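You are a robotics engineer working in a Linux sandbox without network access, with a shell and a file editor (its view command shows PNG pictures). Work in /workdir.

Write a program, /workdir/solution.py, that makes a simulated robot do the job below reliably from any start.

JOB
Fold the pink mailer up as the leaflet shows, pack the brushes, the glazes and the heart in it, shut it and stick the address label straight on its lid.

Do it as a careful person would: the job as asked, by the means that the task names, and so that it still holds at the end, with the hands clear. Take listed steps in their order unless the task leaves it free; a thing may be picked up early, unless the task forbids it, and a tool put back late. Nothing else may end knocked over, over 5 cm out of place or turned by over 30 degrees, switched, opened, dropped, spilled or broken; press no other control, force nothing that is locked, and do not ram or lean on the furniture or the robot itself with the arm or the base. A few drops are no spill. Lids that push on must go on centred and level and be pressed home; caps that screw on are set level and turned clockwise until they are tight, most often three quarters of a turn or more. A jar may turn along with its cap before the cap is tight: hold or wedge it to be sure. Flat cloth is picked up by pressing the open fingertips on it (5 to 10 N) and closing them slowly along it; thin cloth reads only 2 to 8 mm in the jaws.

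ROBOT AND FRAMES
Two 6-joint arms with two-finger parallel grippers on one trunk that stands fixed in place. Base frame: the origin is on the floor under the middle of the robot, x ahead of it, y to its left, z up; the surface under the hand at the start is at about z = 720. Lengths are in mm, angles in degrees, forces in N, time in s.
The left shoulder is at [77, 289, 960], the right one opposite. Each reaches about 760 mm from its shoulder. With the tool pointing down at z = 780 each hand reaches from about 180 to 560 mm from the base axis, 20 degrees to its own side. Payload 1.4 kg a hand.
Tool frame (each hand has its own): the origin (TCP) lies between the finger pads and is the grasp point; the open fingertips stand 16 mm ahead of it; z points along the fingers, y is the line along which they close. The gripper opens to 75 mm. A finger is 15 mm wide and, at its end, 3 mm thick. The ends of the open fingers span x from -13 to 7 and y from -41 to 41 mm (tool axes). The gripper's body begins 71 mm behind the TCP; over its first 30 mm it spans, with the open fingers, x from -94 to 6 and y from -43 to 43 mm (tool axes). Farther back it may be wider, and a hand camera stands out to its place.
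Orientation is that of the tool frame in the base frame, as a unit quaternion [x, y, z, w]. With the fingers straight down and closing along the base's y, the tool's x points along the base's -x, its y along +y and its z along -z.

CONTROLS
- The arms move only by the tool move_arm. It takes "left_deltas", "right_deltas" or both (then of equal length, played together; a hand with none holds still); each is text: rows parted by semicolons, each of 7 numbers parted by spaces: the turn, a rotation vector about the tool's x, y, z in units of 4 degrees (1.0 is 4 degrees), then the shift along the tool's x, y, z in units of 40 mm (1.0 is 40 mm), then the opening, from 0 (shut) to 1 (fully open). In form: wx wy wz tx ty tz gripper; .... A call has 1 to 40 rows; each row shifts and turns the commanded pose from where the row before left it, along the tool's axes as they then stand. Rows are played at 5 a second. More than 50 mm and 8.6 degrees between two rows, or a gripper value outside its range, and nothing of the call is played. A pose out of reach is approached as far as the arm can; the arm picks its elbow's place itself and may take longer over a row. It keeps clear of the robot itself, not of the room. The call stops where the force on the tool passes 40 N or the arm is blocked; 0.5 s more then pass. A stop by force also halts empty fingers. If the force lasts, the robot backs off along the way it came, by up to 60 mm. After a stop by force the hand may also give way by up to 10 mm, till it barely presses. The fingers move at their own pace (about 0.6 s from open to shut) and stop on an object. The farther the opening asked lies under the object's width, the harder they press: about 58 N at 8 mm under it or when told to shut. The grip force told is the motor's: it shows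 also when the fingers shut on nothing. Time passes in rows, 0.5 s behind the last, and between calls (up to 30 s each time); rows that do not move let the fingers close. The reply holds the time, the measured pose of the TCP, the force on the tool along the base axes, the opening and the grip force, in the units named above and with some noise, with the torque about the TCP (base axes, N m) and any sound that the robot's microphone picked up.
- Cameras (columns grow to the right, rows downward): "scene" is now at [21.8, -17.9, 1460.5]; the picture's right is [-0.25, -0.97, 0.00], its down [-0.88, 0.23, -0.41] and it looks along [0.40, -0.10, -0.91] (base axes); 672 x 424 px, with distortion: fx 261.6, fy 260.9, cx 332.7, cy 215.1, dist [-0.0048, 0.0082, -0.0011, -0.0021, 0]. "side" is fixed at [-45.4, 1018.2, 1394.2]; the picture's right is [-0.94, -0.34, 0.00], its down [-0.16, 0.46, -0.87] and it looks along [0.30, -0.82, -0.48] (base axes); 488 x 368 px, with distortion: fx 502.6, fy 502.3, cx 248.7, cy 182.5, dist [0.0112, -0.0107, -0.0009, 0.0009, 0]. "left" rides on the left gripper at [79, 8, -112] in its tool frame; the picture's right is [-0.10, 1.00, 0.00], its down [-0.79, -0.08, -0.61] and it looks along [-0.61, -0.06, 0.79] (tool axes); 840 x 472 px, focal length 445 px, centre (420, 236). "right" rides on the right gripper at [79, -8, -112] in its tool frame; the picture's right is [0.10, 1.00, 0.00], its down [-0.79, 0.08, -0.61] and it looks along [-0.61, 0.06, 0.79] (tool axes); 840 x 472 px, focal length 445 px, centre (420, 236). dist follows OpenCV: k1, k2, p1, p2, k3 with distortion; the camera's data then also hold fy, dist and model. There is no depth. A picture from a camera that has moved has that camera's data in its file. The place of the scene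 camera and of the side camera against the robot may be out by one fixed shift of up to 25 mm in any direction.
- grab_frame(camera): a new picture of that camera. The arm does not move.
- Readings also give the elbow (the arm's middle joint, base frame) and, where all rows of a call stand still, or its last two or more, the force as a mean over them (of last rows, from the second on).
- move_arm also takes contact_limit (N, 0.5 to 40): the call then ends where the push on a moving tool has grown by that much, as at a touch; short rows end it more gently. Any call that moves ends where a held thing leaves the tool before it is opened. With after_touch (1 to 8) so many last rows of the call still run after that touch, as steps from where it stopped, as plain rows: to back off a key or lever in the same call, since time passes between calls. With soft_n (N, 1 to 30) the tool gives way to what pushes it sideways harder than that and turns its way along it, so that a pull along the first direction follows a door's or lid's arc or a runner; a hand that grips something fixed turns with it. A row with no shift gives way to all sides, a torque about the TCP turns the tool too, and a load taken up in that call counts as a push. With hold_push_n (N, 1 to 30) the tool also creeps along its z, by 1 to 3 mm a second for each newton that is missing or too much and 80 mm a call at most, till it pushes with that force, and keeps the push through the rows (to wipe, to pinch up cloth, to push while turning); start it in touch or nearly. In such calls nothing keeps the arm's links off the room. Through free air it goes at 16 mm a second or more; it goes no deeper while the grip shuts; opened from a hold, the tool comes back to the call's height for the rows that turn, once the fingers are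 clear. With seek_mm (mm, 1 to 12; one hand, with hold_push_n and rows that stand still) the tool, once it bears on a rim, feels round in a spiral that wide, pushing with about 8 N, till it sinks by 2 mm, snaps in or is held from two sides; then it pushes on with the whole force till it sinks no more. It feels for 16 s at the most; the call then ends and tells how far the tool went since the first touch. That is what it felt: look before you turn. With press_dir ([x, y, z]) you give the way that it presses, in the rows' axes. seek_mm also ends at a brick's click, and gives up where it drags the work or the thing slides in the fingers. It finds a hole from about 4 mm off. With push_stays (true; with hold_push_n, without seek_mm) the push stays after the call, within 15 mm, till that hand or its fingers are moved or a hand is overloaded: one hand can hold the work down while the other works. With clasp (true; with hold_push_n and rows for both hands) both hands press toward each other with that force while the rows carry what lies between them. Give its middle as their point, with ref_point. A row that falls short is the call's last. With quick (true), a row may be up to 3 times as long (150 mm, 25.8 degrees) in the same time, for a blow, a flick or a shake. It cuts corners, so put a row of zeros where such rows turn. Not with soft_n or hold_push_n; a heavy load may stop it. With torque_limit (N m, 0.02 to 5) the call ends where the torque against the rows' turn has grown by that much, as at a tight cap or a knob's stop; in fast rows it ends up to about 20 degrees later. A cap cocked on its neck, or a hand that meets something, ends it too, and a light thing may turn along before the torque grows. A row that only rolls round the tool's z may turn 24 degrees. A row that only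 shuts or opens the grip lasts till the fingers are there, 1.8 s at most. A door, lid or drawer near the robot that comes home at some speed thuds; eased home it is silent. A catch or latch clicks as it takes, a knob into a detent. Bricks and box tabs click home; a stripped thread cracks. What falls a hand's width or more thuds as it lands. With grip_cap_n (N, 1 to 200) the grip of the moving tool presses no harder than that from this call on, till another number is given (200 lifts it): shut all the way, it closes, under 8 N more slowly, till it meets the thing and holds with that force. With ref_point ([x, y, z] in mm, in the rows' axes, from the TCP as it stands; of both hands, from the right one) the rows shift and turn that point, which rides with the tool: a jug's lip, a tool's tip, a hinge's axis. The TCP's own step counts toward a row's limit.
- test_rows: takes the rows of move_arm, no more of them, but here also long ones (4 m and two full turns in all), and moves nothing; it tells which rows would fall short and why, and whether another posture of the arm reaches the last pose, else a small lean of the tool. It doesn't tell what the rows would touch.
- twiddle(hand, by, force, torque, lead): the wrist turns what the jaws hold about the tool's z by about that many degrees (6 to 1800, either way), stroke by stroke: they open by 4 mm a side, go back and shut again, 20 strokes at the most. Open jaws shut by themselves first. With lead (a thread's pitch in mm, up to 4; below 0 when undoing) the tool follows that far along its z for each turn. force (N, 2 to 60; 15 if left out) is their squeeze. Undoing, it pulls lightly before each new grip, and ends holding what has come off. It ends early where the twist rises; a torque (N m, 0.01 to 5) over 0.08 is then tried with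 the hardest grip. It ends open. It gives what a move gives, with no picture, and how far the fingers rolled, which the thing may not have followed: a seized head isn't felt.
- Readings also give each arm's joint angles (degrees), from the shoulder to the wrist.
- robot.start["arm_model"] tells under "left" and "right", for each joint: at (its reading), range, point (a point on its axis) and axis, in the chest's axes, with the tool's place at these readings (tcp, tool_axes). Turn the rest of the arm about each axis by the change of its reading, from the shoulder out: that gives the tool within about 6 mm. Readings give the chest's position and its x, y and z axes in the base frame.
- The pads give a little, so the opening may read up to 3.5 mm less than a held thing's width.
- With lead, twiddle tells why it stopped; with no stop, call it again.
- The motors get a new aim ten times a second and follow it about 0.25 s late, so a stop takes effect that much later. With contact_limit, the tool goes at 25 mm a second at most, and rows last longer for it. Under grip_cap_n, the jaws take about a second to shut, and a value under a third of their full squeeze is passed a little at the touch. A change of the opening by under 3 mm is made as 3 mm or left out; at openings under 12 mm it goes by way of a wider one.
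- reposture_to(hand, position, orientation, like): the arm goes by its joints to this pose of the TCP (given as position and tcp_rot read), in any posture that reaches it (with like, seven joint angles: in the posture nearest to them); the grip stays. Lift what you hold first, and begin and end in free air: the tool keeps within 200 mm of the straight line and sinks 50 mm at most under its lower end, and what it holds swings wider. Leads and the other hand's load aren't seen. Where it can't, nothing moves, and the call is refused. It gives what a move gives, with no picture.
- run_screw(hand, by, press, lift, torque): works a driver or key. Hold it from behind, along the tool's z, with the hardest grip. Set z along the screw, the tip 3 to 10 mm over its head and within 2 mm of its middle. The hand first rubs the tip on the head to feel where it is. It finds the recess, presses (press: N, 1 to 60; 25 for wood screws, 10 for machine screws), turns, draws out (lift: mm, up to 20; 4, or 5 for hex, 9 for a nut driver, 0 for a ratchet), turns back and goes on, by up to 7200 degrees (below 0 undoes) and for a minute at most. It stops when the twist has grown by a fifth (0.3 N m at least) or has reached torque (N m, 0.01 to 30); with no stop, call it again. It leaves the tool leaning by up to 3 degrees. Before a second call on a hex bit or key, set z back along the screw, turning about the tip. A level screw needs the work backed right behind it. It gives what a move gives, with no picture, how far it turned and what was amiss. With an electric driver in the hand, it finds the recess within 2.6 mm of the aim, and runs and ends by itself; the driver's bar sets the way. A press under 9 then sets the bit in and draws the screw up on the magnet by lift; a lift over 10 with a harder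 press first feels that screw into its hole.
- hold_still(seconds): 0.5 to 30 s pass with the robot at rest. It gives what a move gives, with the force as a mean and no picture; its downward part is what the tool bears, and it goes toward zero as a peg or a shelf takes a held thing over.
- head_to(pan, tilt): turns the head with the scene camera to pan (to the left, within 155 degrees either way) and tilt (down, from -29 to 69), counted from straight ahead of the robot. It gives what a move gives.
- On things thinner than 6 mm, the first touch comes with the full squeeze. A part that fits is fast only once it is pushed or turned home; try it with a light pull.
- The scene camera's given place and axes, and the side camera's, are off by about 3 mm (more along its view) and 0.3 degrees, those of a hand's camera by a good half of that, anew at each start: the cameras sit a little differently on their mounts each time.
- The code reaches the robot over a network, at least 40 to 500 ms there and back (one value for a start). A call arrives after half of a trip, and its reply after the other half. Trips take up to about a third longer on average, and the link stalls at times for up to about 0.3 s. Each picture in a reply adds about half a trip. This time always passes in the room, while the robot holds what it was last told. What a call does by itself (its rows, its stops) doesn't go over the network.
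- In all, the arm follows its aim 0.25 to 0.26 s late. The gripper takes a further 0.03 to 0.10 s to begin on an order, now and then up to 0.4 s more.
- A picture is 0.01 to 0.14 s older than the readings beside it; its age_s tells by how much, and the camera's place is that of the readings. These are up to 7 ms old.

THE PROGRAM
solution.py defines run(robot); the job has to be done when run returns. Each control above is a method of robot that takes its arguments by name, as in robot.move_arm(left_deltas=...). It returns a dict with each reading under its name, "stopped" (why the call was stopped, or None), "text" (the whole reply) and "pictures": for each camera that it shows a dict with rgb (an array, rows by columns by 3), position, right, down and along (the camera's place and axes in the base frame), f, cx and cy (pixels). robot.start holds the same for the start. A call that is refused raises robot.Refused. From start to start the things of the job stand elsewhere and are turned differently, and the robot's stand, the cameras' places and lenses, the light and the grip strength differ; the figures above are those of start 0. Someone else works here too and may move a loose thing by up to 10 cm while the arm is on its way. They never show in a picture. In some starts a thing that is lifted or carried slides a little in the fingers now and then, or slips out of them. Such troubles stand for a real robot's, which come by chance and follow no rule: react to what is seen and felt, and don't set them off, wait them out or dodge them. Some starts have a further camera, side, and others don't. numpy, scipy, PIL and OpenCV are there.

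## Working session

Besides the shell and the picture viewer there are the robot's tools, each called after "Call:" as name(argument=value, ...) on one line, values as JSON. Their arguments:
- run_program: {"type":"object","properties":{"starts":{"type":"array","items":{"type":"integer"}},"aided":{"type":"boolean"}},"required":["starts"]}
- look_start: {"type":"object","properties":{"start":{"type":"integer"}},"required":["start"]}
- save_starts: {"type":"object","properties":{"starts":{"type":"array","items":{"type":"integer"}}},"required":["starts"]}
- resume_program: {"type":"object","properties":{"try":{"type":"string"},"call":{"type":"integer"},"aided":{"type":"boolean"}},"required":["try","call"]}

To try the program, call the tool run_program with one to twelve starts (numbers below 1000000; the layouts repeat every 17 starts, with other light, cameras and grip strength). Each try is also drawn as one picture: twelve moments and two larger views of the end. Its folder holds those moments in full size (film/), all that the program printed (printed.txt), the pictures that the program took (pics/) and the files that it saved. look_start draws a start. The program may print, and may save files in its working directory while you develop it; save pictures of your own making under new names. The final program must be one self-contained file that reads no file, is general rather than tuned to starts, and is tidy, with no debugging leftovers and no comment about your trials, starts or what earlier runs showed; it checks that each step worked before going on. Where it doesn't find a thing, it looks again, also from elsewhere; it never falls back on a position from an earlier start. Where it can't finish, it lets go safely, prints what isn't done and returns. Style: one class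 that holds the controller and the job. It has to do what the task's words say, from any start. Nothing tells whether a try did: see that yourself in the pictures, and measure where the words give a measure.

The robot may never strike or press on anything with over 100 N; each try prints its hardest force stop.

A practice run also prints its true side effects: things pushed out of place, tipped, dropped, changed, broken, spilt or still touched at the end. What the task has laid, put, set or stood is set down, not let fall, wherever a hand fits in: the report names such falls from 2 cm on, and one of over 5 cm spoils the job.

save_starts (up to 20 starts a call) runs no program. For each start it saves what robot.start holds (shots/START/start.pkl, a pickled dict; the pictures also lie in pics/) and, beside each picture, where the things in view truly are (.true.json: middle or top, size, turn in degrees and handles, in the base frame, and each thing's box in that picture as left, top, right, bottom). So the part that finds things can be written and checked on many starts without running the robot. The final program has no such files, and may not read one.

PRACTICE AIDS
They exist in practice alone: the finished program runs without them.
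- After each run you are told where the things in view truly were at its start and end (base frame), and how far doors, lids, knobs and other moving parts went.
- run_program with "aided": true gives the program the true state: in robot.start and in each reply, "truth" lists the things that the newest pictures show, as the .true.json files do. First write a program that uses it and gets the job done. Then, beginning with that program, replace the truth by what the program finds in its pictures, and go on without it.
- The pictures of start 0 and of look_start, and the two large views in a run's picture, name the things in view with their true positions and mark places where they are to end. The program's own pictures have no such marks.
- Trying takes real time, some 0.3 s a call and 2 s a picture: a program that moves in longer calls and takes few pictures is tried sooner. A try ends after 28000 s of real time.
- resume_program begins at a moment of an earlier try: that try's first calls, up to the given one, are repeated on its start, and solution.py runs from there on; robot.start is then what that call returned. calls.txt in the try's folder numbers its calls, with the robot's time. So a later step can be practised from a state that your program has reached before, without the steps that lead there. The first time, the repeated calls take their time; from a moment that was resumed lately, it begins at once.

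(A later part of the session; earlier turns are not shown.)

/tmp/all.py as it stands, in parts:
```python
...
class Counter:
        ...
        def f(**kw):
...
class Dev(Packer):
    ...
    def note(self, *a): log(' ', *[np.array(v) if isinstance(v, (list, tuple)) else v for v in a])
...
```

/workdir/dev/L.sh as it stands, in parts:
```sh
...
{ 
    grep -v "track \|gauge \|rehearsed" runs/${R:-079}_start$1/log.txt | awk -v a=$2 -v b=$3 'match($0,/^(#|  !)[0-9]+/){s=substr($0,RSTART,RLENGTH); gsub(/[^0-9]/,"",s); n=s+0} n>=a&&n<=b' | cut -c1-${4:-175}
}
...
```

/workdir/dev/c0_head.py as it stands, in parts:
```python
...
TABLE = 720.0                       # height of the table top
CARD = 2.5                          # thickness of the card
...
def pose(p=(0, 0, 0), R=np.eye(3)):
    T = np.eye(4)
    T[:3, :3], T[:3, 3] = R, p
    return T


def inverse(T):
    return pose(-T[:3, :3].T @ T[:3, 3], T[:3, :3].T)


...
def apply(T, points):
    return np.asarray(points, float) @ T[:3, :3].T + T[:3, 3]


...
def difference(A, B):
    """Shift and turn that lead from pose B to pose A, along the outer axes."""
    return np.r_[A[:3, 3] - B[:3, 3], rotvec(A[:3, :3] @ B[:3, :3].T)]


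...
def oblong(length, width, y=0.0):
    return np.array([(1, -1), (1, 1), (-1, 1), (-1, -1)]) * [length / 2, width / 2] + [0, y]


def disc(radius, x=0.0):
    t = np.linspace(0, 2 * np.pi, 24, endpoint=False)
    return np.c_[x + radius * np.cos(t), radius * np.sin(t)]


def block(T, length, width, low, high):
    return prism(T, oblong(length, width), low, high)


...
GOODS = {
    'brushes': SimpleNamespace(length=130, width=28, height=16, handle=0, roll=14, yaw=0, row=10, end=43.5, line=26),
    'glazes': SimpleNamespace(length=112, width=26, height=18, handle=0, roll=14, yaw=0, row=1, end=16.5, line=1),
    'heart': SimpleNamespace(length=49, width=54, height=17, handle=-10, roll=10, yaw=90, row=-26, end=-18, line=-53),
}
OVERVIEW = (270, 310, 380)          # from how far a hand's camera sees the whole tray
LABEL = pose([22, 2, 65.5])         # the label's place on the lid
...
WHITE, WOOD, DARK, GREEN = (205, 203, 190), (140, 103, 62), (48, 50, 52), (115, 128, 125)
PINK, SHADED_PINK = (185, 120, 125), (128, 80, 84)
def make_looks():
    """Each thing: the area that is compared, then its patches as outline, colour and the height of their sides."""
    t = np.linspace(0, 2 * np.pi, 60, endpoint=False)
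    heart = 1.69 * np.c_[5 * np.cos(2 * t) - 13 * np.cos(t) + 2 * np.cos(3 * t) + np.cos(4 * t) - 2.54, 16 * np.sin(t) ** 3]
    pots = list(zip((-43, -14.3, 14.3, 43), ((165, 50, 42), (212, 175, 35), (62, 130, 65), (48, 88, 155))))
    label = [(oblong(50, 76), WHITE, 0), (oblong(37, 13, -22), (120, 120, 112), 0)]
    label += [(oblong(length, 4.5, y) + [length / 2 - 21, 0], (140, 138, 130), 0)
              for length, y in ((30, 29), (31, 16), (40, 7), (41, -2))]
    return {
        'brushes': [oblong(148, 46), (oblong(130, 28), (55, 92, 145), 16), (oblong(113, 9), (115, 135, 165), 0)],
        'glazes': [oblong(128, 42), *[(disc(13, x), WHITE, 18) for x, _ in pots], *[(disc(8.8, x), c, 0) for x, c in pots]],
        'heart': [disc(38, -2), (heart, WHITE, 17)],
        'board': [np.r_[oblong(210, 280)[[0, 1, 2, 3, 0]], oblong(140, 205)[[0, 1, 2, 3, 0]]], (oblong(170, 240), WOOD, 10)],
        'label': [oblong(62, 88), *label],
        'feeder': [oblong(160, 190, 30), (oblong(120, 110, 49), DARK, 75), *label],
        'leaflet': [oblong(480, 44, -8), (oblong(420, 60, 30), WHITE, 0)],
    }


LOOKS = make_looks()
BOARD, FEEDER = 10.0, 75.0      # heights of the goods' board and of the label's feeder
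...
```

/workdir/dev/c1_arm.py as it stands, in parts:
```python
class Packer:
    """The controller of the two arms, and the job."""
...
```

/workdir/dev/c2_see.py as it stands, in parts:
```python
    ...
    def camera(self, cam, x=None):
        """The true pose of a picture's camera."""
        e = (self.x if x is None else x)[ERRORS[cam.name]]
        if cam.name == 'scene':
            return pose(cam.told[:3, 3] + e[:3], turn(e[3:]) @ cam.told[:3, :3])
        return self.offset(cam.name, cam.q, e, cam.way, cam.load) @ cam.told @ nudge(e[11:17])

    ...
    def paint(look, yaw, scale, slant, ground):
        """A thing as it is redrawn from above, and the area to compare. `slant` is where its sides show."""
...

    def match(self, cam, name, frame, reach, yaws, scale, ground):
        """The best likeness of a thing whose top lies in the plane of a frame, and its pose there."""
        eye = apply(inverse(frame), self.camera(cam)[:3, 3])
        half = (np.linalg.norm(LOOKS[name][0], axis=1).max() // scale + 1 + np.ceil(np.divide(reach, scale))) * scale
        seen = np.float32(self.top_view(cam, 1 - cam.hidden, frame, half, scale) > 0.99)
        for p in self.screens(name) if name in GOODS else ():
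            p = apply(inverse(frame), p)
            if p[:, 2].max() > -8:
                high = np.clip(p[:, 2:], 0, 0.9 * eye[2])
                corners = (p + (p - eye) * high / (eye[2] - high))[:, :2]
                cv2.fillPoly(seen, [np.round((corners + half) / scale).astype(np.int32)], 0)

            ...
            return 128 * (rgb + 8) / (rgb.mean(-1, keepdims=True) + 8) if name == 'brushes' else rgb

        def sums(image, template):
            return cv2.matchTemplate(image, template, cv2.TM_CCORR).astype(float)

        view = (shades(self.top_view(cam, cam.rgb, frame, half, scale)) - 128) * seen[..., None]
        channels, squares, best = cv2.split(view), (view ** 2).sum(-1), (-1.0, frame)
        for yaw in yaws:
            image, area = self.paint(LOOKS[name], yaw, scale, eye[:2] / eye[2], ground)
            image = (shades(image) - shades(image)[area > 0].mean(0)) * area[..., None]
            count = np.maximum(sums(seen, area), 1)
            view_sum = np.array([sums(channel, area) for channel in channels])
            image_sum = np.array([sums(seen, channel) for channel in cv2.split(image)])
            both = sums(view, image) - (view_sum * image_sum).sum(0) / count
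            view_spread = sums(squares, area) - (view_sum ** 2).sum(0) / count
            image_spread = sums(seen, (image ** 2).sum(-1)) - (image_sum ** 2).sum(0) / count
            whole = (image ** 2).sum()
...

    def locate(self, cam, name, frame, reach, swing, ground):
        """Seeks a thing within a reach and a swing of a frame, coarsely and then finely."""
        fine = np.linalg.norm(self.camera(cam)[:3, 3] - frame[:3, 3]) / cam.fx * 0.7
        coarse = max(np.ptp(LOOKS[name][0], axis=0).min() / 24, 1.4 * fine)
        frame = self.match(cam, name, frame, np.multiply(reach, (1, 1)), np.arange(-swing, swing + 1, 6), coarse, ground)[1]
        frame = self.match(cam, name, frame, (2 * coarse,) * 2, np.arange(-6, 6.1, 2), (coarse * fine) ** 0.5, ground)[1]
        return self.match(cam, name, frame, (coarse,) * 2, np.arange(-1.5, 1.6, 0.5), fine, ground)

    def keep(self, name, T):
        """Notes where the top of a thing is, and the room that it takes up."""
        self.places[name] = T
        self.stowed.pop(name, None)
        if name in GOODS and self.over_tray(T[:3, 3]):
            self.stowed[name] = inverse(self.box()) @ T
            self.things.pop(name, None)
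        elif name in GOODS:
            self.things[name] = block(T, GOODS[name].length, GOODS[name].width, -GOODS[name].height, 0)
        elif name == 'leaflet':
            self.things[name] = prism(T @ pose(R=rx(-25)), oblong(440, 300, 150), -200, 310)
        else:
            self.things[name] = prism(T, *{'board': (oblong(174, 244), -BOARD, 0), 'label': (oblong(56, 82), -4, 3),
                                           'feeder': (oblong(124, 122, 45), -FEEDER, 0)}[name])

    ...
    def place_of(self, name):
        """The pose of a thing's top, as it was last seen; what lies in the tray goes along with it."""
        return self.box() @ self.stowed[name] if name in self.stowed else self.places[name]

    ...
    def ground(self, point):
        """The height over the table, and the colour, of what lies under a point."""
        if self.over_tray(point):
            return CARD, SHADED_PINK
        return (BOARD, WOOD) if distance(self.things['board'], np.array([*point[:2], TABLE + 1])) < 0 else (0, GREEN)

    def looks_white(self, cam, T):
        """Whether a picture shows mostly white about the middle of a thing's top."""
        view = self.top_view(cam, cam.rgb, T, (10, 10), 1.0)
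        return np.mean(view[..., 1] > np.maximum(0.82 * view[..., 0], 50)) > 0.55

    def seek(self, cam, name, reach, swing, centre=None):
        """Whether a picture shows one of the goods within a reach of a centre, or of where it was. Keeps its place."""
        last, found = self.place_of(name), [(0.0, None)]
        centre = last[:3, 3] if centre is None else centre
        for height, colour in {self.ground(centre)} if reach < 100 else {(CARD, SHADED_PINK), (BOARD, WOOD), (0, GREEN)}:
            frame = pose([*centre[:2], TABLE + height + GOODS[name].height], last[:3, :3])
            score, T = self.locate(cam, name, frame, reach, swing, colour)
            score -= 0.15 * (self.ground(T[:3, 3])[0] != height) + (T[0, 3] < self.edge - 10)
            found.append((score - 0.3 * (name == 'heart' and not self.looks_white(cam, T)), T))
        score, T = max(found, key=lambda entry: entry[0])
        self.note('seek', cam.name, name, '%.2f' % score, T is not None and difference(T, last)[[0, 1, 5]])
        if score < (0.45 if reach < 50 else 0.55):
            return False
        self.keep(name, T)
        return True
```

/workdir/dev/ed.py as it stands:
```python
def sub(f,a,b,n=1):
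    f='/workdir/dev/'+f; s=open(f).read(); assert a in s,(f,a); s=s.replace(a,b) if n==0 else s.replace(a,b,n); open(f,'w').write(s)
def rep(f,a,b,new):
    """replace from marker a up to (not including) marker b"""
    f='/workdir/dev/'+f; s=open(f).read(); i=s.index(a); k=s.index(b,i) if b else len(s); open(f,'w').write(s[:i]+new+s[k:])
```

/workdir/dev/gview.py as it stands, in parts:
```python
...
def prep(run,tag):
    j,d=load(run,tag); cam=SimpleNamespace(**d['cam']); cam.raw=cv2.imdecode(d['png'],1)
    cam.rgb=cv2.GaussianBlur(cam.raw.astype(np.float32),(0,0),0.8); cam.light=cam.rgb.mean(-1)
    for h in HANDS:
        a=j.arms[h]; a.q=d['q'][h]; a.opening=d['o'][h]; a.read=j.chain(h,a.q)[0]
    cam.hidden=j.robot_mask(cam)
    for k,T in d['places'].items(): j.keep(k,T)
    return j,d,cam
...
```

View /tmp/m.png

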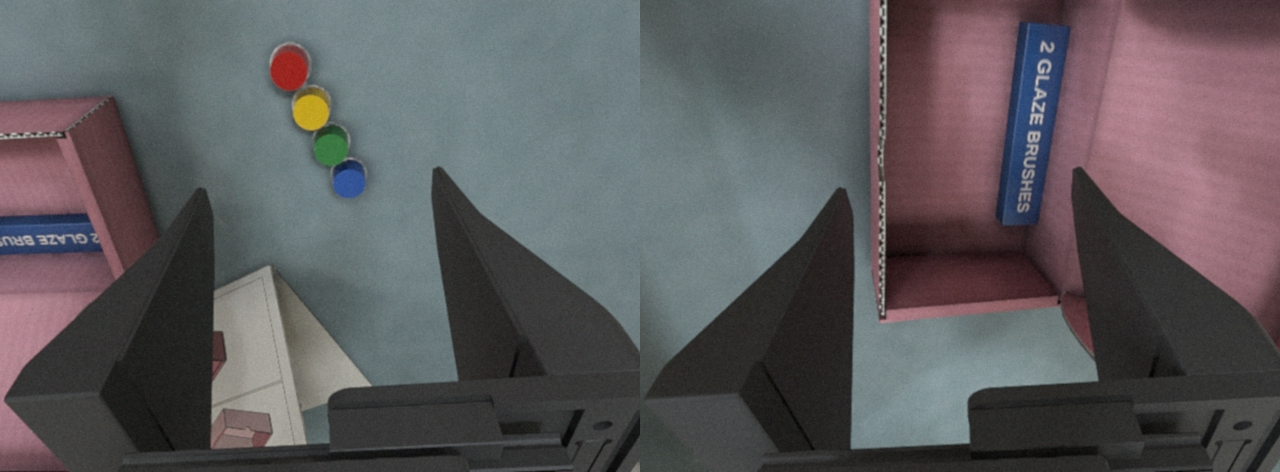

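```bash
cd /workdir/dev; grep -n "GOODS" c*.py harness.py fake.py | cut -c1-170; grep -n -B1 -A22 "def __init__" c1_arm.py | tail -32; sed -n 1,22p c0_head.py
```

```text
c0_head.py:278:GOODS = {
c2_see.py:269:        for other in list(GOODS)[:list(GOODS).index(name)]:
c2_see.py:271:                corners = oblong(GOODS[other].length, GOODS[other].width)
c2_see.py:279:        for p in self.screens(name) if name in GOODS else ():
c2_see.py:324:        if name in GOODS and self.over_tray(T[:3, 3]):
c2_see.py:327:        elif name in GOODS:
c2_see.py:328:            self.things[name] = block(T, GOODS[name].length, GOODS[name].width, -GOODS[name].height, 0)
c2_see.py:351:                ('glazes', (450, 330), BOARD + GOODS['glazes'].height, 330, 180, WOOD)):
c2_see.py:358:        board = pose([0, 0, -GOODS['glazes'].height]) @ self.places['glazes']
c2_see.py:361:            self.keep(name, board @ pose([0, y, GOODS[name].height], rz(-90 * (name == 'heart'))))
c2_see.py:388:            frame = pose([*centre[:2], TABLE + height + GOODS[name].height], last[:3, :3])
c4_plan.py:56:            if name not in ignore and distance(solid, centres[:, 0]).min() < 550 - 250 * (name in GOODS):
c7_pack.py:8:        good = GOODS[name]
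c7_pack.py:14:        for other in GOODS:
c7_pack.py:42:        return min(GOODS[name].width + (12 if name in self.stowed else 22), 75)
c7_pack.py:49:        good, half = GOODS[name], self.wide_for(name) / 2 + 2
c7_pack.py:67:        above, first, last = plan(*self.choose(hand, plan, ranges, [dict(opening=0, ignore=GOODS)] * 3))
c7_pack.py:80:        good, wide, start = GOODS[name], self.wide_for(name), self.place_of(name)
c7_pack.py:97:        good, row = GOODS[name], GOODS[name].row
c7_pack.py:99:            row += np.clip(self.stowed['glazes'][1, 3] - GOODS['glazes'].end + 1, -5, 0)
c7_pack.py:108:        good = GOODS[name]
c7_pack.py:157:        arm, good = self.arms[hand], GOODS[name]
c7_pack.py:173:        arm, good = self.arms[hand], GOODS[name]
c7_pack.py:202:        good = GOODS[name]
c7_pack.py:219:        good, lies = GOODS[name], self.stowed[name]
c9_job.py:104:                if not fallen and self.lies_behind(name, GOODS[name].line - self.leeway):
c9_job.py:120:        for name in GOODS:
harness.py:96:        return '; '.join('%s %s y%d t%d' % (n[:3], apply(B, t['centre']), wrap(t['yaw'] - m['yaw']), t['tilt']) for n, t in self.robot.truth.items() if n in
fake.py:57:        g=super().pack(h,n); next(g); yield; s.holding(h,GOODS[n].width,next,g,None)
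5-
6:    def __init__(self, robot):
7-        self.robot = robot
8-        self.random = np.random.default_rng(0)
9-        self.things, self.places = {}, {}   # the solids to keep clear of, and the poses of things' tops
10-        self.stowed = {}                    # the poses, in the mailer's frame, of the goods that lie in the tray
11-        self.leeway = 0.0                   # how far the thing that is being packed may stay short of its row
12-        self.fallen = False                 # whether that thing has slipped out of the fingers
13-        self.edge = 0.0                     # x of the table's near edge
14-        self.carrier = None                 # the hand that has the mailer in its jaws
15-        self.apart, self.aloof = APART, ALOOF
16-        self.unfinished = set()             # the creases whose bending was broken off
17-        self.clicks = 0                     # how many clicks have been heard since a wall was begun
18-        self.seated = set()                 # the side walls whose tabs have clicked
19-        self.label_laid = False             # whether the label has been brought down on the lid
20-        self.label_off = None               # by how many mm and degrees it was then seen off its place
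21-        self.planned = np.eye(4)            # the mailer's pose for which the present step was planned
22-        self.room, self.least = 9.0, 0.1    # the least room in the plans made so far, and the least that will do
23-        self.arms = {hand: self.read_model(robot.start, hand) for hand in HANDS}
24-        self.take(robot.start)
25-        self.x = np.zeros(STATES)
26-        spread = np.zeros(STATES)
27-        spread[ERRORS['scene']] = SCENE_SPREAD
28-        for hand in HANDS:
"""Fold a roll-end mailer, pack it, shut it and label it, with two soft arms and their cameras."""
import re
from contextlib import suppress
from itertools import chain, islice
from types import SimpleNamespace

import cv2
import numpy as np
from scipy.ndimage import map_coordinates
from scipy.spatial.distance import cdist
from scipy.spatial.transform import Rotation

HANDS = ('left', 'right')
OTHER = {'left': 'right', 'right': 'left'}
SIDE = {'left': -1, 'right': 1}     # sign of the mailer's X on each hand's side
TABLE = 720.0                       # height of the table top
CARD = 2.5                          # thickness of the card
TIP = 16.0                          # the fingertips stand this far ahead of the TCP
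FINGERTIP = np.array([1.5, 0, TIP])
NO_CARGO = np.zeros((0, 4))         # the balls (x, y, z, radius) that cover what an empty hand holds
PINCH = 56.0                        # the opening with which the fingers come down over a standing panel
APART, ALOOF = 30.0, 11.0           # how far the arms keep from each other and from the body, unless the robot asks for more
```

```bash
cd /workdir/dev; PYTHONPATH=. python3 - <<'E'
from ed import *
import re
sub('c0_head.py',"from itertools import chain, islice","from itertools import chain, islice, product")
sub('c0_head.py',"""OVERVIEW = (270""","""# The other ways in which they may lie after a fall: the name of each look, with the width and height that go with it.
OVERTURNED = {'brushes': {'toppled brushes': (16, 28)}, 'heart': {},
              'glazes': {'upturned glazes': (26, 18), 'toppled glazes': (18, 26), 'back-toppled glazes': (18, 26)}}
OVERVIEW = (270""")
sub('c0_head.py',"""        'heart': [disc(38, -2)""","""        'toppled brushes': [oblong(148, 46), (oblong(130, 16), (55, 92, 145), 28)],
        'upturned glazes': [oblong(128, 42), *[(disc(12, x), c, 16) for x, c in pots]],
        **{name: [oblong(128, 42), *[(oblong(24, 14, -2 * s) + [x, 0], c, 13) for x, c in pots],
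                  *[(oblong(26, 4, 7 * s) + [x, 0], WHITE, 13) for x, _ in pots]]
           for name, s in (('toppled glazes', 1), ('back-toppled glazes', -1))},
        'heart': [disc(38, -2)""")
sub('c1_arm.py',"""        self.stowed = {} ""","""        self.looks = {name: name for name in GOODS}     # which way up each of the goods lies
        self.stowed = {} """)
sub('c2_see.py',"corners = oblong(GOODS[other].length, GOODS[other].width)","corners = oblong(self.good(other).length, self.good(other).width)")
sub('c2_see.py','''    def match(self, cam, name, frame, reach, yaws, scale, ground):
        """The best likeness of a thing whose top lies in the plane of a frame, and its pose there."""
        eye = apply(inverse(frame), self.camera(cam)[:3, 3])
        half = (np.linalg.norm(LOOKS[name][0]''','''    def match(self, cam, look, frame, reach, yaws, scale, ground):
        """The best likeness of a thing whose top lies in the plane of a frame, and its pose there."""
        name, eye = look.split()[-1], apply(inverse(frame), self.camera(cam)[:3, 3])
        half = (np.linalg.norm(LOOKS[look][0]''')
sub('c2_see.py',"self.paint(LOOKS[name], yaw","self.paint(LOOKS[look], yaw")
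rep('c2_see.py',"    def locate(","    def keep(",'''    def locate(self, cam, look, frame, reach, swing, ground):
        """Seeks a thing within a reach and a swing of a frame, coarsely and then finely."""
        fine = np.linalg.norm(self.camera(cam)[:3, 3] - frame[:3, 3]) / cam.fx * 0.7
        coarse = max(np.ptp(LOOKS[look][0], axis=0).min() / 24, 1.4 * fine)
        frame = self.match(cam, look, frame, np.multiply(reach, (1, 1)), np.arange(-swing, swing + 1, 6), coarse, ground)[1]
        frame = self.match(cam, look, frame, (2 * coarse,) * 2, np.arange(-6, 6.1, 2), (coarse * fine) ** 0.5, ground)[1]
        return self.match(cam, look, frame, (coarse,) * 2, np.arange(-1.5, 1.6, 0.5), fine, ground)

    def good(self, name, look=None):
        """The measures of one of the goods, as it lies or as it would with a look."""
        good = GOODS[name]
        width, height = OVERTURNED[name].get(look or self.looks[name], (good.width, good.height))
        return SimpleNamespace(**{**vars(good), 'width': width, 'height': height})

''')
sub('c2_see.py',"self.things[name] = block(T, GOODS[name].length, GOODS[name].width, -GOODS[name].height, 0)",
"good = self.good(name)\n            self.things[name] = block(T, good.length, good.width, -good.height, 0)")
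s=open('c2_see.py').read()
i=s.index("    def seek(")
s=s[:i]+'''    def seek(self, cam, name, reach, swing, centre=None):
        """Whether a picture shows one of the goods within a reach of a centre, or of where it was. Keeps its place."""
        last, found = self.place_of(name), []
        centre = last[:3, 3] if centre is None else centre
        looks, grounds = [self.looks[name]], [self.ground(centre)]
        if reach > 100:
            looks, grounds = [name, *OVERTURNED[name]], [(CARD, SHADED_PINK), (BOARD, WOOD), (0, GREEN)]
        for look, (height, colour) in product(looks, grounds):
            frame = pose([*centre[:2], TABLE + height + self.good(name, look).height], last[:3, :3])
            score, T = self.locate(cam, look, frame, reach, swing, colour)
            score -= 0.15 * (self.ground(T[:3, 3])[0] != height) + (T[0, 3] < self.edge - 10) + 0.1 * (look != looks[0])
            found.append((score - 0.3 * (name == 'heart' and not self.looks_white(cam, T)), T, look))
        score, T, look = max(found, key=lambda entry: entry[0])
        self.note('seek', cam.name, look, '%.2f' % score, difference(T, last)[[0, 1, 5]], ['%.2f' % f[0] for f in found[1:]] and np.array([f[0] for f in found]).reshape(-1, 3).max(1).round(2).tolist())
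        if score < (0.45 if reach < 50 else 0.55):
            return False
        self.looks[name] = look
        self.keep(name, T)
        return True
'''
open('c2_see.py','w').write(s)
s=open('c7_pack.py').read()
s=s.replace("good, row = GOODS[name], GOODS[name].row","good, row = self.good(name), GOODS[name].row")
s=re.sub(r"GOODS\[name\](?!\.row)","self.good(name)",s)
open('c7_pack.py','w').write(s)
E
grep -n "def oblong" -A4 c0_head.py; grep -n "self.good(" c7_pack.py | wc -l
cat > /tmp/t1.py <<'E'
import sys,time
exec(open('/workdir/dev/gview.py').read().split("if __name__")[0])
for run,tag,name,reach in [('095_start105',703,'glazes',330),('095_start105',705,'glazes',130),('095_start105',709,'glazes',130),('095_start105',715,'glazes',130),('095_start105',619,'brushes',330),('095_start105',621,'brushes',130),('095_start105',640,'brushes',130),('095_start105',660,'brushes',130),('095_start99',666,'glazes',130),('095_start99',679,'glazes',130),('095_start99',713,'glazes',130),('095_start99',748,'glazes',130),('095_start99',748,'brushes',130),('095_start99',609,'brushes',330),('095_start99',609,'glazes',330)]:
    j,d,cam=prep(run,tag); j.edge=150; t=time.process_time(); r=Packer.seek(j,cam,name,reach,180); print('   ',tag,r,j.looks[name],'%.1fs'%(time.process_time()-t))
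E
python3 /tmp/t1.py
```

```text
133:def oblong(length, width, y=0.0):
134-    return np.array([(1, -1), (1, 1), (-1, 1), (-1, -1)]) * [length / 2, width / 2] + [0, y]
135-
136-
137-def disc(radius, x=0.0):
10Traceback (most recent call last):
  File "/tmp/t1.py", line 2, in <module>
    exec(open('/workdir/dev/gview.py').read().split("if __name__")[0])
    ~~~~^^^^^^^^^^^^^^^^^^^^^^^^^^^^^^^^^^^^^^^^^^^^^^^^^^^^^^^^^^^^^^
  File "<string>", line 3
    exec(open('/workdir/dev/over.py').read().split("
                                                   ^
SyntaxError: unterminated string literal (detected at line 3)
```

```bash
cd /workdir/dev; sed -i "s/\.split(\"if __name__\")\[0\])/.rsplit(\"if __name__\",1)[0])/" /tmp/t1.py; python3 /tmp/t1.py 2>&1 | cut -c1-160
```

```text
  seek scene glazes 1.00 [0. 0. 0.] [1.  0.9 0.9 0.9]
    703 True glazes 0.0s
  seek left glazes 1.00 [0. 0. 0.] [1.  0.9 0.9 0.9]
    705 True glazes 0.0s
  seek left glazes 1.00 [0. 0. 0.] [1.  0.9 0.9 0.9]
    709 True glazes 0.0s
  seek left glazes 1.00 [0. 0. 0.] [1.  0.9 0.9 0.9]
    715 True glazes 0.0s
  seek scene brushes 1.00 [0. 0. 0.] [1.  0.9]
    619 True brushes 0.0s
  seek left brushes 1.00 [0. 0. 0.] [1.  0.9]
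    621 True brushes 0.0s
  seek left brushes 1.00 [0. 0. 0.] [1.  0.9]
    640 True brushes 0.0s
  seek left brushes 1.00 [0. 0. 0.] [1.  0.9]
    660 True brushes 0.0s
  seek left glazes 1.00 [0. 0. 0.] [1.  0.9 0.9 0.9]
    666 True glazes 0.0s
  seek right glazes 1.00 [0. 0. 0.] [1.  0.9 0.9 0.9]
    679 True glazes 0.0s
  seek right glazes 1.00 [0. 0. 0.] [1.  0.9 0.9 0.9]
    713 True glazes 0.0s
  seek left glazes 1.00 [0. 0. 0.] [1.  0.9 0.9 0.9]
    748 True glazes 0.0s
  seek left brushes 1.00 [0. 0. 0.] [1.  0.9]
    748 True brushes 0.0s
  seek scene brushes 1.00 [0. 0. 0.] [1.  0.9]
    609 True brushes 0.0s
  seek scene glazes 1.00 [0. 0. 0.] [1.  0.9 0.9 0.9]
    609 True glazes 0.0s
```

```bash
cd /workdir/dev; sed -i "s/j.edge=150;/j.edge=150; j.locate=lambda *a,j=j: Packer.locate(j,*a);/" /tmp/t1.py; python3 /tmp/t1.py 2>&1 | cut -c1-160
```

```text
  seek scene upturned glazes 0.82 [  4.8  -5.3 -37. ] [0.4 0.8 0.6 0.5]
    703 True upturned glazes 20.6s
  seek left upturned glazes 0.79 [ -3.2  -1.  -37.5] [0.4 0.8 0.5 0.5]
    705 True upturned glazes 10.9s
  seek left upturned glazes 0.79 [ -2.5  -0.3 -37. ] [0.4 0.8 0.6 0.4]
    709 True upturned glazes 11.8s
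  seek left upturned glazes 0.79 [ -2.   -0.2 -37. ] [0.3 0.8 0.5 0.5]
    715 True upturned glazes 11.0s
  seek scene brushes 0.92 [   1.9    9.3 -178. ] [0.9 0.8]
    619 True brushes 7.4s
  seek left brushes 0.87 [  -5.1    1.9 -180. ] [0.9 0.5]
    621 True brushes 6.1s
  seek left brushes 0.87 [  -4.8   -1.1 -180. ] [0.9 0.5]
    640 True brushes 6.0s
  seek left brushes 0.90 [   3.2    5.3 -180. ] [0.9 0.6]
    660 True brushes 6.0s
  seek left glazes 0.82 [ 2.7  3.1 -0.5] [0.8 0.3 0.2 0.2]
    666 True glazes 11.2s
  seek right glazes 0.84 [10.9 -5.9  0.5] [0.8 0.2 0.2 0.1]
    679 True glazes 11.1s
  seek right glazes 0.85 [   4.1   28.2 -179.5] [0.8 0.4 0.3 0.2]
    713 True glazes 11.2s
  seek left glazes 0.79 [   5.4   30.1 -179.5] [0.8 0.3 0.2 0.2]
    748 True glazes 11.1s
  seek left toppled brushes 0.48 [  0.2   7.7 178. ] [0.3 0.5]
    748 False brushes 5.7s
  seek scene brushes 0.92 [   0.    0. -180.] [0.9 0.7]
    609 True brushes 6.8s
  seek scene glazes 0.79 [-2.2 -1.1 -1. ] [0.8 0.4 0.5 0.4]
    609 True glazes 19.6s
```

```bash
cd /workdir; grep -H "lid checked" runs/0[89]*/log.txt | sed -E 's/runs\///; s/\/log.txt//; s/box.*t0 //; s/lfe[0-9-]+ lbe.* rw[0-9]+//; s/off \[[^]]*\]//' | cut -c1-70 | awk '{printf "%s | ", $0; if(NR%2==0) print ""}' | sed -E 's/lid checked \| //g; s/ t[0-9]+//g; s/ F[0-9]+ B[0-9]+//g' | tail -32
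```

```text
083_start45:#648 L91 T88  |  L-4 bru [-1.5 | 083_start57:#704 L91 T88  |  L-4 lfe-4 lbe | 
083_start61:#657 L91 T88  |   bru [ 1. 43. | 083_start64:#701 L91 T88  |   bru [ 0.8 43 | 
083_start65:#687 L91 T88  |  L-4 lfe-4 rfe | 083_start67:#746 L91 T88  |  lfe-4 lbe-4 r | 
083_start69:#663 L91 T88  |  T-24 lbe-4 br | 083_start71:#866 L91 T88  |  F-4 lbe-4 lt+ | 
083_start72:#701 L91 T88  |  li+6 bru [-1. | 083_start73:#715 L81 T96  |  T-7 lfe-4 lbe | 
087_start66:#651 L91 T88  |  lfe-4 lbe-4 b | 087_start67:#796 L91 T88  |  L-4 lbe-4 li+ | 
087_start68:#695 L91 T88  |  rbe-4 rt+5 ri | 087_start72:#792 L91 T88  |  L-4 rbe-4 bru | 
087_start73:#732 L80 T97  |  T-8 bru [-9.5 | 087_start74:#672 L91 T88  |  lt+5 bru [-1. | 
087_start75:#686 L82 T96  |  T-6 lfe-4 lbe | 087_start76:#667 L91 T88  |  rbe-4 bru [-3 | 
087_start77:#641 L91 T88  |  lfe-4 lbe-4 b | 087_start78:#632 L91 T88  |  rt+4 bru [-1. | 
089_start65:#799 L91 T88  |  lfe-5 lbe-5 r | 091_start88:#925 L91 T88  |  L-4 li+4 rt+6 | 
091_start89:#659 L91 T88  |  L-4 bru [-0.8 | 091_start91:#670 L91 T88  |  lt+8 bru [-4. | 
095_start100:#669 L91 T88  |  lfe-4 lbe-5  | 095_start101:#696 L91 T88  |  lbe-4 rfe-4  | 
095_start106:#690 L91 T88  |  lfe-4 bru [- | 095_start108:#757 L91 T88  |  lbe-4 lt+6 l | 
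095_start93:#734 L90 T88  |  lfe-4 lbe-5 b | 095_start94:#632 L91 T88  |  lfe-4 lbe-5 b | 
095_start95:#656 L91 T88  |  li+4 rt+4 bru | 095_start96:#730 L91 T88  |  L-4 rbe-4 bru | 
095_start97:#614 L91 T88  |  lbe-4 bru [ 1 | 095_start98:#734 L91 T88  |  L-4 lbe-4 bru | 
095_start99:#802 L68 T103  |  T-15 lfe-4 l | 095_start99:#849 L65 T104  |  T-59 lfe-4 l | 
095_start99:#896 L62 T104  |  L+16 T-15 lf | 095_start99:#941 L79 T98  |  T-9 lfe-4 lbe | 
```

```bash
cd /workdir; for r in 083_start73 087_start73 087_start75; do echo == $r; grep -E "seek.*glazes" runs/$r/log.txt | tail -3; grep -E " pressed l| pressed r|lid checked|STEP (bending the lid|laying|pressing)" runs/$r/log.txt | sed -E 's/lfe[0-9]+ lbe.* ri[0-9]+//; s/lfe-[0-9] //; s/lbe-[0-9] //' | cut -c1-260; done; cat dev/c8_label.py | sed -n 95,165p
```

```text
== 083_start73
  seek left glazes 0.75 [2.  2.3 0. ]
  seek left glazes 0.85 [-0.5  3.9  0. ]
  seek left glazes 0.86 [0.5 1.8 0.5]
#57 t144 pressed r miss[ 0.9 -2.4 -3.7] F[3 0 8] o0 | 
#110 t268 pressed l miss[-4.8 -3.2 -4.5] F[-3 -1 11] o0 | 
#344 t967 pressed l miss[ 3.1  5.5 18.9] F[-3 -9 24] o15 | 
#394 t1067 pressed r miss[-3.6 -3.5  4.3] F[ 2 -5 25] o15 | 
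#706 t1718 pressed l miss[-2.5 -4.5 -4.1] F[ 0  0 11] o62 | L91 T88
#715 t1745 lid checked | box[422, -28, 721] y-89 t0 F89 B90 L81 T96  lw91 rw91 | off [-2.2  2.6  0.3] T-7 rfe-4 rbe-4 lt+8 li-7 rt+7 ri-4 bru [-5.2 43.1 11. ] y0 t0; gla [-4.7 16.1 12. ] y0 t0; hea [  3.7 -18.1  21. ] y179 t24
#715 t1745 STEP bending the lid by 80 degrees | box[422, -28, 721] y-89 t0 F89 B90 L81 T96  lw91 rw91 | off [-2.2  2.6  0.3] T-7 rfe-4 rbe-4 lt+8 li-7 rt+7 ri-4 bru [-5.2 43.1 11. ] y0 t0; gla [-4.7 16.1 12. ] y0 t0; hea [  3.7 -18.1  21. ] y179 t24
#759 t1837 STEP laying the label | box[421, -28, 721] y-88 t0 F89 B91 L91 T88  lw91 rw91 | off [ 2.9 -0.7 -0.7] L-7 rfe-4 rbe-4 lt+8 li-7 rt+7 ri-4 bru [-4.5 43.2 11. ] y0 t0; gla [-4.4 16.2 12. ] y0 t0; hea [  3.4 -18.1  21. ] y178 t24; add [22.1  3.2 64. ] y
#784 t1891 STEP pressing the label on | box[421, -28, 721] y-88 t0 F89 B91 L91 T88  lw91 rw91 | off [ 4.5 -4.4 -0.3] L-7 rfe-4 rbe-4 lt+8 li-7 rt+8 ri-4 bru [-4.5 43.2 11. ] y0 t0; gla [-4.4 16.2 12. ] y0 t0; hea [  3.4 -18.1  21. ] y178 t24; add [22.1  3.2 64
== 087_start73
  seek left glazes 0.69 [-0.8  9.8  1. ]
  seek left glazes 0.88 [5.  8.4 0.5]
  seek left glazes 0.83 [-0.4 -0.5  1. ]
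#57 t143 pressed r miss[ 4.7 -3.5 -3.9] F[3 2 7] o0 | 
#109 t266 pressed l miss[-5.1 -3.5 -3.7] F[-2  0  8] o0 | 
#353 t983 pressed l miss[ 0.8 -5.9  1.7] F[-1 -8 26] o16 | box[434, -50, 721] y-112 t0 lbe90 lo89 li108
#414 t1141 pressed r miss[ -1.4 -13.    0.2] F[ 1 -8 26] o16 | F89 rfe90 rbe90 ro89 rt91 ri88
#723 t1833 pressed l miss[ 0.6 -0.9 -5.5] F[ 0 -1 12] o65 | L91 T88
#732 t1859 lid checked | box[421, -43, 721] y-88 t0 F89 B91 L80 T97  lw94 rw92 | off [-2.3  3.6  0.2] T-8 bru [-9.5 43.4 11. ] y0 t0; gla [-9.4 16.3 12. ] y0 t0; hea [  0.3 -21.   11. ] y179 t0
#732 t1859 STEP bending the lid by 80 degrees | box[421, -43, 721] y-88 t0 F89 B91 L80 T97  lw94 rw92 | off [-2.3  3.6  0.2] T-8 bru [-9.5 43.4 11. ] y0 t0; gla [-9.4 16.3 12. ] y0 t0; hea [  0.3 -21.   11. ] y179 t0
#776 t1951 STEP laying the label | box[419, -44, 721] y-87 t0 F89 B91 L91 T88  lw94 rw92 | off [ 2.5  1.3 -0.8] L-8 bru [-8.7 43.5 11. ] y0 t0; gla [-9.1 16.5 12. ] y0 t0; hea [ -0.1 -21.   11. ] y179 t0; add [21.3  4.9 65. ] y0 t2
#801 t2003 STEP pressing the label on | box[419, -44, 721] y-87 t0 F89 B91 L91 T88  lw94 rw92 | off [ 4.   1.  -0.5] L-8 bru [-8.7 43.5 11. ] y0 t0; gla [-9.1 16.5 12. ] y0 t0; hea [ -0.1 -21.   11. ] y179 t0; add [21.3  4.9 64. ] y0 t2
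== 087_start75
  seek left glazes 0.82 [-0.4 -0.2  0. ]
  seek left glazes 0.89 [-0.4  1.8  0. ]
  seek left glazes 0.87 [-1.7  1.3  1.5]
#57 t137 pressed l miss[-0.5  1.9 -3.4] F[-3 -2  8] o0 | 
#96 t227 pressed r miss[ 2.3 -4.3 -3.4] F[1 1 9] o0 | 
#341 t894 pressed l miss[ 3.9 -7.8  1.8] F[-2 -3 25] o17 | box[392, -57, 722] y-104 t0 lfe91 lbe93 rfe94 rbe93 lt73 li97
#411 t1043 pressed r miss[-1.7 -8.3  1.7] F[ 2 -8 24] o15 | F88 rfe90 rbe90 rt88 ri90
#677 t1542 pressed l miss[-0.5  2.4 -5.2] F[ 0  0 10] o62 | L91 T88
#686 t1567 lid checked | box[422, -13, 721] y-90 t0 F89 B90 L82 T96  lw89 rw92 | off [-11.    2.5   0.1] T-6 bru [-3. 43. 11.] y0 t0; gla [-2. 16. 12.] y0 t0; hea [  1. -22.  11.] y1 t0
#686 t1567 STEP bending the lid by 80 degrees | box[422, -13, 721] y-90 t0 F89 B90 L82 T96  lw89 rw92 | off [-11.    2.5   0.1] T-6 bru [-3. 43. 11.] y0 t0; gla [-2. 16. 12.] y0 t0; hea [  1. -22.  11.] y1 t0
#705 t1606 STEP laying the label | box[422, -13, 721] y-90 t0 F89 B91 L82 T96  lw89 rw92 | off [-9.1 -0.2  0.7] T-11 bru [-3. 43. 11.] y0 t0; gla [-2. 16. 12.] y0 t0; hea [  1. -22.  11.] y1 t0
#746 t1689 STEP laying the label | box[420, -13, 721] y-90 t0 F89 B91 L91 T88  lw89 rw92 | off [-7.2 -1.   0.1] L-5 bru [-3. 43. 11.] y0 t0; gla [-2. 16. 12.] y0 t0; hea [  1. -21.  11.] y1 t0; add [20.  2. 65.] y0 t2
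#771 t1735 STEP pressing the label on | box[420, -13, 721] y-90 t0 F89 B91 L91 T88  lw89 rw92 | off [-8.3 -2.5 -0.3] L-5 bru [-3. 43. 11.] y0 t0; gla [-2. 16. 12.] y0 t0; hea [  1. -21.  11.] y1 t0; add [20.  2. 64.] y0 t2
        return heading, NIP

    def lay_label(self, hand, heading, flip, pitch, holder):
        """Lays the label on the lid, and draws the finger off its glue while the other hand pins it."""
        for _ in range(3):
            self.go(hand, self.lay_plan(heading, pitch, flip)[0])
            self.loosen(1, 0.4)
            if self.track_near(self.shot(hand)):
                break
            self.loosen(10, 5)
            self.watch()
        heading, nip = self.label_in_jaws(hand, heading, flip)
        path = self.lay_plan(heading, pitch, flip, nip)
        self.move(hand, path[1], step=6)
        self.settle(hand, within=0.6)
        self.lab('near', hand)
        self.arms[hand].cargo, self.label_laid = NO_CARGO, True
        self.move(hand, *path[2:6], step=4, firm=False)
        self.lab('down', hand)
        with suppress(Failed):
            self.hold(holder)
        self.move(hand, opening=14, firm=False)
        self.move(hand, *path[6:8], step=3, firm=False)
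        self.move(hand, path[8], step=10, firm=False)
        self.lab('off', hand)
        self.let_go(holder.hand)
        self.rest(hand)

    def stick_label(self, hand):
        """Takes the label from its feeder and lays it on the lid."""
        self.label_plan(hand)
        yield
        self.spot_label(hand)
        self.planned = self.box()
        heading, flip, steep, pitch, holder = self.label_plan(hand)
        self.take_label(hand, heading, flip, steep)
        self.lay_label(hand, heading, flip, pitch, holder)

    def label_on_lid(self, hand):
        """The label's pose in the mailer's frame, as a hand's camera sees it from above."""
        way = self.box()[:3, :3] @ [-0.3 * SIDE[hand], 0.1, -1]
        cam = self.look(hand, apply(self.box(), [0, 0, 66]), way, (180, 220, 300))
        self.refit(cam, ())
        score, T = self.locate(cam, 'label', self.box() @ LABEL, 45, 30, PINK)
        self.note('label on lid', '%.2f' % score, difference(T, self.box() @ LABEL)[[0, 1, 5]])
        if score < 0.5:
            raise Failed('the label is not to be seen on the lid')
        return inverse(self.box()) @ T

    def press_label(self, hand):
        """Dabs the label down all over with the open fingertips, and sees how far it is off its place."""
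        def dabs(place):
            def plan(twist, forward):
                R = place[:3, :3] @ rz(90 if twist > 0 else -90) @ ry(forward) @ DOWN
                return [self.standing(R, apply(place, [0, y, 0])) for y in np.linspace(31, -31, 6)]

            return plan(*self.choose(hand, plan, [(-1, 0, 1), (-40, 0, 40)], [dict(opening=26, touch='card')] * 6))

        dabs(self.box() @ LABEL)
        yield
        place = self.label_on_lid(hand)
        path = dabs(self.box() @ place)
        self.go(hand, pose([0, 0, 30]) @ path[0], 26)
        for T in path:
            self.move(hand, pose([0, 0, 7]) @ T, step=8)
            self.move(hand, T, push=[0, 0, -8], step=3)
            self.move(hand, pose([0, 0, 7]) @ T, push=[0, 0, 0], step=3)
        self.move(hand, pose([0, 0, 40]) @ path[-1], step=10)
        error = difference(self.label_on_lid(hand), LABEL)
        self.rest(hand)
        self.label_off = np.hypot(*error[:2]), abs(error[5])
```

```bash
cd /workdir/dev; grep -n "def " c4_plan.py; grep -n -A52 "def floor_hold" c4_plan.py | cut -c1-150; sed -n 1,40p c8_label.py
```

```text
4:    def balls(self, hand, q, opening):
15:    def true_joints(self, hand, T):
23:    def occupied(self, hand, poses, opening):
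29:    def off_body(self, hand, q, opening):
35:    def clearance(self, hand, q, opening, folds=None, touch=False, ignore=(), avoid=None, force=0, slack=0):
77:    def choose(self, hand, plan, ranges, stages, merit=None, avoid=None, jumps=None):
108:    def route(self, hand, T, opening):
112:        def steps(poses):
119:        def room(qs):
124:        def routes():
151:    def go(self, hand, T, opening=None):
166:    def rest_pose(hand):
169:    def rest(self, *hands):
174:    def look(self, hand, point, way, far=(120, 160, 280), slack=25):
178:        def plan(heading, lean, roll, far):
182:        def unhidden(*values):
189:    def look_down(self, hand, point, far=(190, 240, 320)):
194:    def refit(self, cam, creases):
210:    def rethink(self, cam, creases):
224:    def watch(self, *creases):
235:    def survey(self):
248:                def plan(lean, back):
268:    def rehearse(self, step, place, least):
287:    def free_ways(self, hands, wish):
294:        def gap(place):
325:    def perform(self, make_step, hands, wish, enough=0.65):
351:    def shifted(self, path):
355:    def approach(self, hand, path, opening):

    # ------------------------------------------------------------ the label
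    # Its frame: origin in the middle of its face, Y from the barcode end, which overhangs the feeder, to the other one.

    @staticmethod
    def on_label(T, tip, heading, pitch, flip, opening=0.0):
        """The pose with the lower fingertip at a place in the label's frame, pointing along the label and down."""
        R = rx(-pitch) @ rz(heading) @ rx(-90)
        return T @ pose(tip + R @ [0, -opening / 2, 0], R @ rz(180 * (flip > 0))) @ pose([-1.5, 0, -TIP])

    def spot_label(self, hand):
        """Measures where the label lies on its feeder, with a hand's camera."""
        for reach, far in ((25, (130, 170, 260)), (130, (220, 280, 330)), (130, (150, 200, 330))):
            cam = self.look_down(hand, self.places['label'][:3, 3], far)
            score, T = self.locate(cam, 'label', self.places['label'], reach, 12 if reach < 100 else 48, DARK)
            self.note('label', '%.2f' % score, difference(T, self.places['label'])[[0, 1, 5]])
            if score > 0.65:
                self.keep('label', T)
                self.keep('feeder', T)
                if reach < 100 or far[1] < 250:
                    return
        raise Failed('the label is not to be seen')

    def scoop_plan(self, heading, pitch, flip):
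        """The lower finger goes under the label's free end and bends it up; then the upper one closes on it."""
        flat, steep = (rx(-angle) @ rz(heading)[:, 1] for angle in (0, pitch))
        wide, under = np.interp(pitch, (35, 70), (30, 50)), NIP - 11 * flat + 11 * steep
        under[2] = min(under[2], -9)
        behind = under - np.interp(pitch, (35, 70), (14, 8)) * flat
        tips = [(behind - 38 * steep, wide), (behind, wide), (under, wide), (NIP, wide), (NIP, 0)]
        return [(self.on_label(self.places['label'], tip, heading, pitch, flip, gap), gap) for tip, gap in tips]

    def lay_plan(self, heading, pitch, flip, nip=NIP):
        """The far end of the label comes down first; then the rest is rolled down toward the fingers."""
        place, poses = self.box() @ LABEL, []
        for chord, lift in ((pitch + 3, 25), (pitch + 3, 6), (pitch, 0), (0.7 * pitch, 0), (0.4 * pitch, 0), (9, 0)):
            length = (39 - nip[1]) * (1 - np.radians(pitch - chord) ** 2 / 10)
            tip = np.array([nip[0], 41, lift]) + rx(-chord) @ [0, -length, 0]
            poses.append(self.on_label(place, tip, heading, pitch, flip))
        away = [pose(place[:3, :3] @ rz(heading) @ [0, -back, back / 5]) @ poses[-1] for back in (14, 35)]
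```

```bash
cd /workdir/dev; sed -n 40,78p c8_label.py; grep -n -A22 "def wall_hold\|def hold(\|def let_go" c5_fold.py | cut -c1-150 | head -75; sed -n 325,350p c4_plan.py
```

```text
        away = [pose(place[:3, :3] @ rz(heading) @ [0, -back, back / 5]) @ poses[-1] for back in (14, 35)]
        return [*poses, *away, pose([0, 0, 30]) @ away[-1]]

    def label_plan(self, hand):
        """How one hand takes the label and lays it, and how the other one pins its far end."""
        def plan(heading, flip, steep, pitch):
            return [T for T, _ in self.scoop_plan(heading, steep, flip)] + self.lay_plan(heading, pitch, flip)

        stages = [dict(opening=45)] + [dict(opening=gap, touch='card', ignore=['label']) for gap in (45, 45, 45, 0)]
        stages = [dict(stage, folds=SHUT) for stage in stages + [dict(opening=10, touch='card')] * 9]
        ranges = [(-25, 0, 25), (-1, 0, 1), (30, 35, 84), (36, 40, 64)]
        heading, flip, steep, pitch = self.choose(hand, plan, ranges, stages, jumps=(0, 1, 2, 3, *range(5, 13)))
        place = self.box() @ LABEL

        def pin(twist, forward, leftward):
            T = self.standing(place[:3, :3] @ tilted(forward, leftward, twist), apply(place, [0, 26, 0]))
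            return [pose([0, 0, 30]) @ T, T]

        ranges = [(-180, 90, 180), (-45, -SIDE[hand] * 25, 45), (-45, -10, 30)]
        values = self.choose(OTHER[hand], pin, ranges, [dict(opening=0, touch='card', folds=SHUT)] * 2,
                             avoid=self.occupied(hand, self.lay_plan(heading, pitch, flip)[5::3], 14))
        self.note('label plan', [heading, flip, steep, pitch], values)
        return heading, flip, steep, pitch, SimpleNamespace(hand=OTHER[hand], pose=pin(*values)[1], opening=0, force=8)

    def take_label(self, hand, heading, flip, steep):
        """Pinches the overhanging end of the label and lifts it off the feeder."""
        path = self.scoop_plan(heading, steep, flip)
        self.go(hand, *path[0])
        for k, (T, gap) in enumerate(path[1:]):
            self.move(hand, T, opening=gap, ramp=True, step=3, grip_cap_n=200, firm=gap > 0)
            if k == 0:
                self.settle(hand)
            self.lab('scoop %d' % k, hand)
        self.move(hand)
        self.move(hand, pose([0, 0, 70]) @ T, step=4)
        self.lab('lifted', hand)
        if self.locate(self.shot(hand), 'label', self.places['label'], 12, 12, DARK)[0] > 0.55:
            raise Failed('the label has stayed on its feeder')
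        del self.things['label']
190:    def wall_hold(self, hand, states, avoid):
191-        """Plans how shut fingertips hold the tray down on top of a side wall, out of the lid's way."""
192-        s = SIDE[hand]
193-
194-        def plan(along, lean):
195-            T = self.box() @ pose([s * 95, along, 65.5], ry(s * lean) @ rz(90) @ DOWN) @ pose([-1.5, s * 1.5, -TIP])
196-            return [pose([0, 0, 30]) @ T] + [T] * len(states)
197-
198-        stages = [dict(opening=0, touch='card')]
199-        stages += [dict(opening=0, touch='card', folds=state, ignore=WALL[hand]) for state in states]
200-        path = plan(*self.choose(hand, plan, [(-35, -10, 20), (28, 42, 58)], stages, avoid=avoid))
201-        return SimpleNamespace(hand=hand, pose=path[1], opening=0, force=11)
202-
203:    def hold(self, holder, height=30):
204-        T, = self.shifted([holder.pose])
205-        self.go(holder.hand, pose([0, 0, height]) @ T, holder.opening)
206-        if holder.opening == 0:
207-            self.move(holder.hand, pose([0, 0, 4]) @ T, step=8)
208-            self.settle(holder.hand)
209-        self.move(holder.hand, T, step=6)
210-        self.move(holder.hand, push=[0, 0, -holder.force])
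211-        self.say('holds', holder.hand)
212-
213-    @staticmethod
214-    def standing(R, point):
215-        """The pose in which the lowest corner of the fingertips is on a point."""
216-        return pose(point - min(apply(pose(R=R), [(7, 0, TIP), (-4, 0, TIP)]), key=lambda p: p[2]), R)
217-
218:    def let_go(self, hand):
219-        self.move(hand, push=[0, 0, 0])
220-        self.move(hand, pose([0, 0, 30]) @ self.arms[hand].goal, step=10)
221-        self.rest(hand)
222-
223-    def contact(self, name, state, stretch, depth=16, upper=False):
224-        """Where a panel can be pushed: under a stretch of its edge, with the fingertips up to `depth` from it."""
225-        frame = self.box() @ panel_poses({**self.angles(), **state})[name]
226-        R = frame[:3, :3] @ crease_frame(name)[:3, :3]
227-        return SimpleNamespace(name=name, state=state, depth=depth, out=R[:, 1], way=R[:, 2] * (-1 if upper else 1),
228-                               ends=apply(frame, [(*p, CARD * upper) for p in stretch]))
229-
230-    @staticmethod
231-    def touching(contact, share, R):
232-        """The pose in which the shut fingers, turned by R, touch a panel at a contact."""
233-        p = (SHUT_TIP - [1.5, 0, TIP]) @ R.T
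234-        out, high = p @ contact.out, p @ contact.way
235-        edge = [1 - share, share] @ contact.ends
236-        lag = 14 if contact.way[2] < 0.5 else np.clip(edge[2] - TABLE - 6, 3, 14)
237-        depth = out[high > lag].min(initial=contact.depth)
238-        tip = edge - depth * contact.out - high[out <= depth + 1e-6].max(initial=0) * contact.way
239-        return pose(tip - R @ [1.5, 0, TIP] - np.clip(10 - depth, 0, 5) * contact.out, R)
240-
    def perform(self, make_step, hands, wish, enough=0.65):
        """Does a step with one of these hands, after sliding the mailer to a better place if it is cramped."""
        here, best = self.x[BOX].copy(), SimpleNamespace(room=0.1, step=None)
        elsewhere = self.free_ways(hands, wish) if self.handles() else ()
        for k, (hand, way) in enumerate(chain([(hand, [here]) for hand in hands], islice(elsewhere, 26))):
            step, least = make_step(hand), best.room + 0.1 * (best.step is not None)
            room, drag = self.rehearse(step, way[-1], least), None
            if room > 0 and len(way) > 1:
                drag = next((d for d in (self.drag(way, *handle) for handle in self.handles())
                             if self.rehearse(d, here, 0.4) > 0), None)
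            self.note('rehearsed', wish, hand, way[-1], '%.2f' % room, drag is not None)
            if room > 0 and (drag or len(way) == 1):
                best = SimpleNamespace(room=room, step=step, hand=hand, place=way[-1], drag=drag)
            if best.room >= enough - 0.04 * max(k - 4, 0):
                break
        if best.step is None:
            raise Failed('there is no place on the table that leaves room for the hands')
        if best.drag:
            self.planned = self.box()
            next(best.drag, None)
            if np.abs((self.x[BOX] - best.place) / (12, 12, 5)).max() > 1:
                raise Failed('the mailer did not follow')
        self.planned = self.box(best.place)
        next(best.step, None)
        self.apart, self.aloof = APART, ALOOF
```

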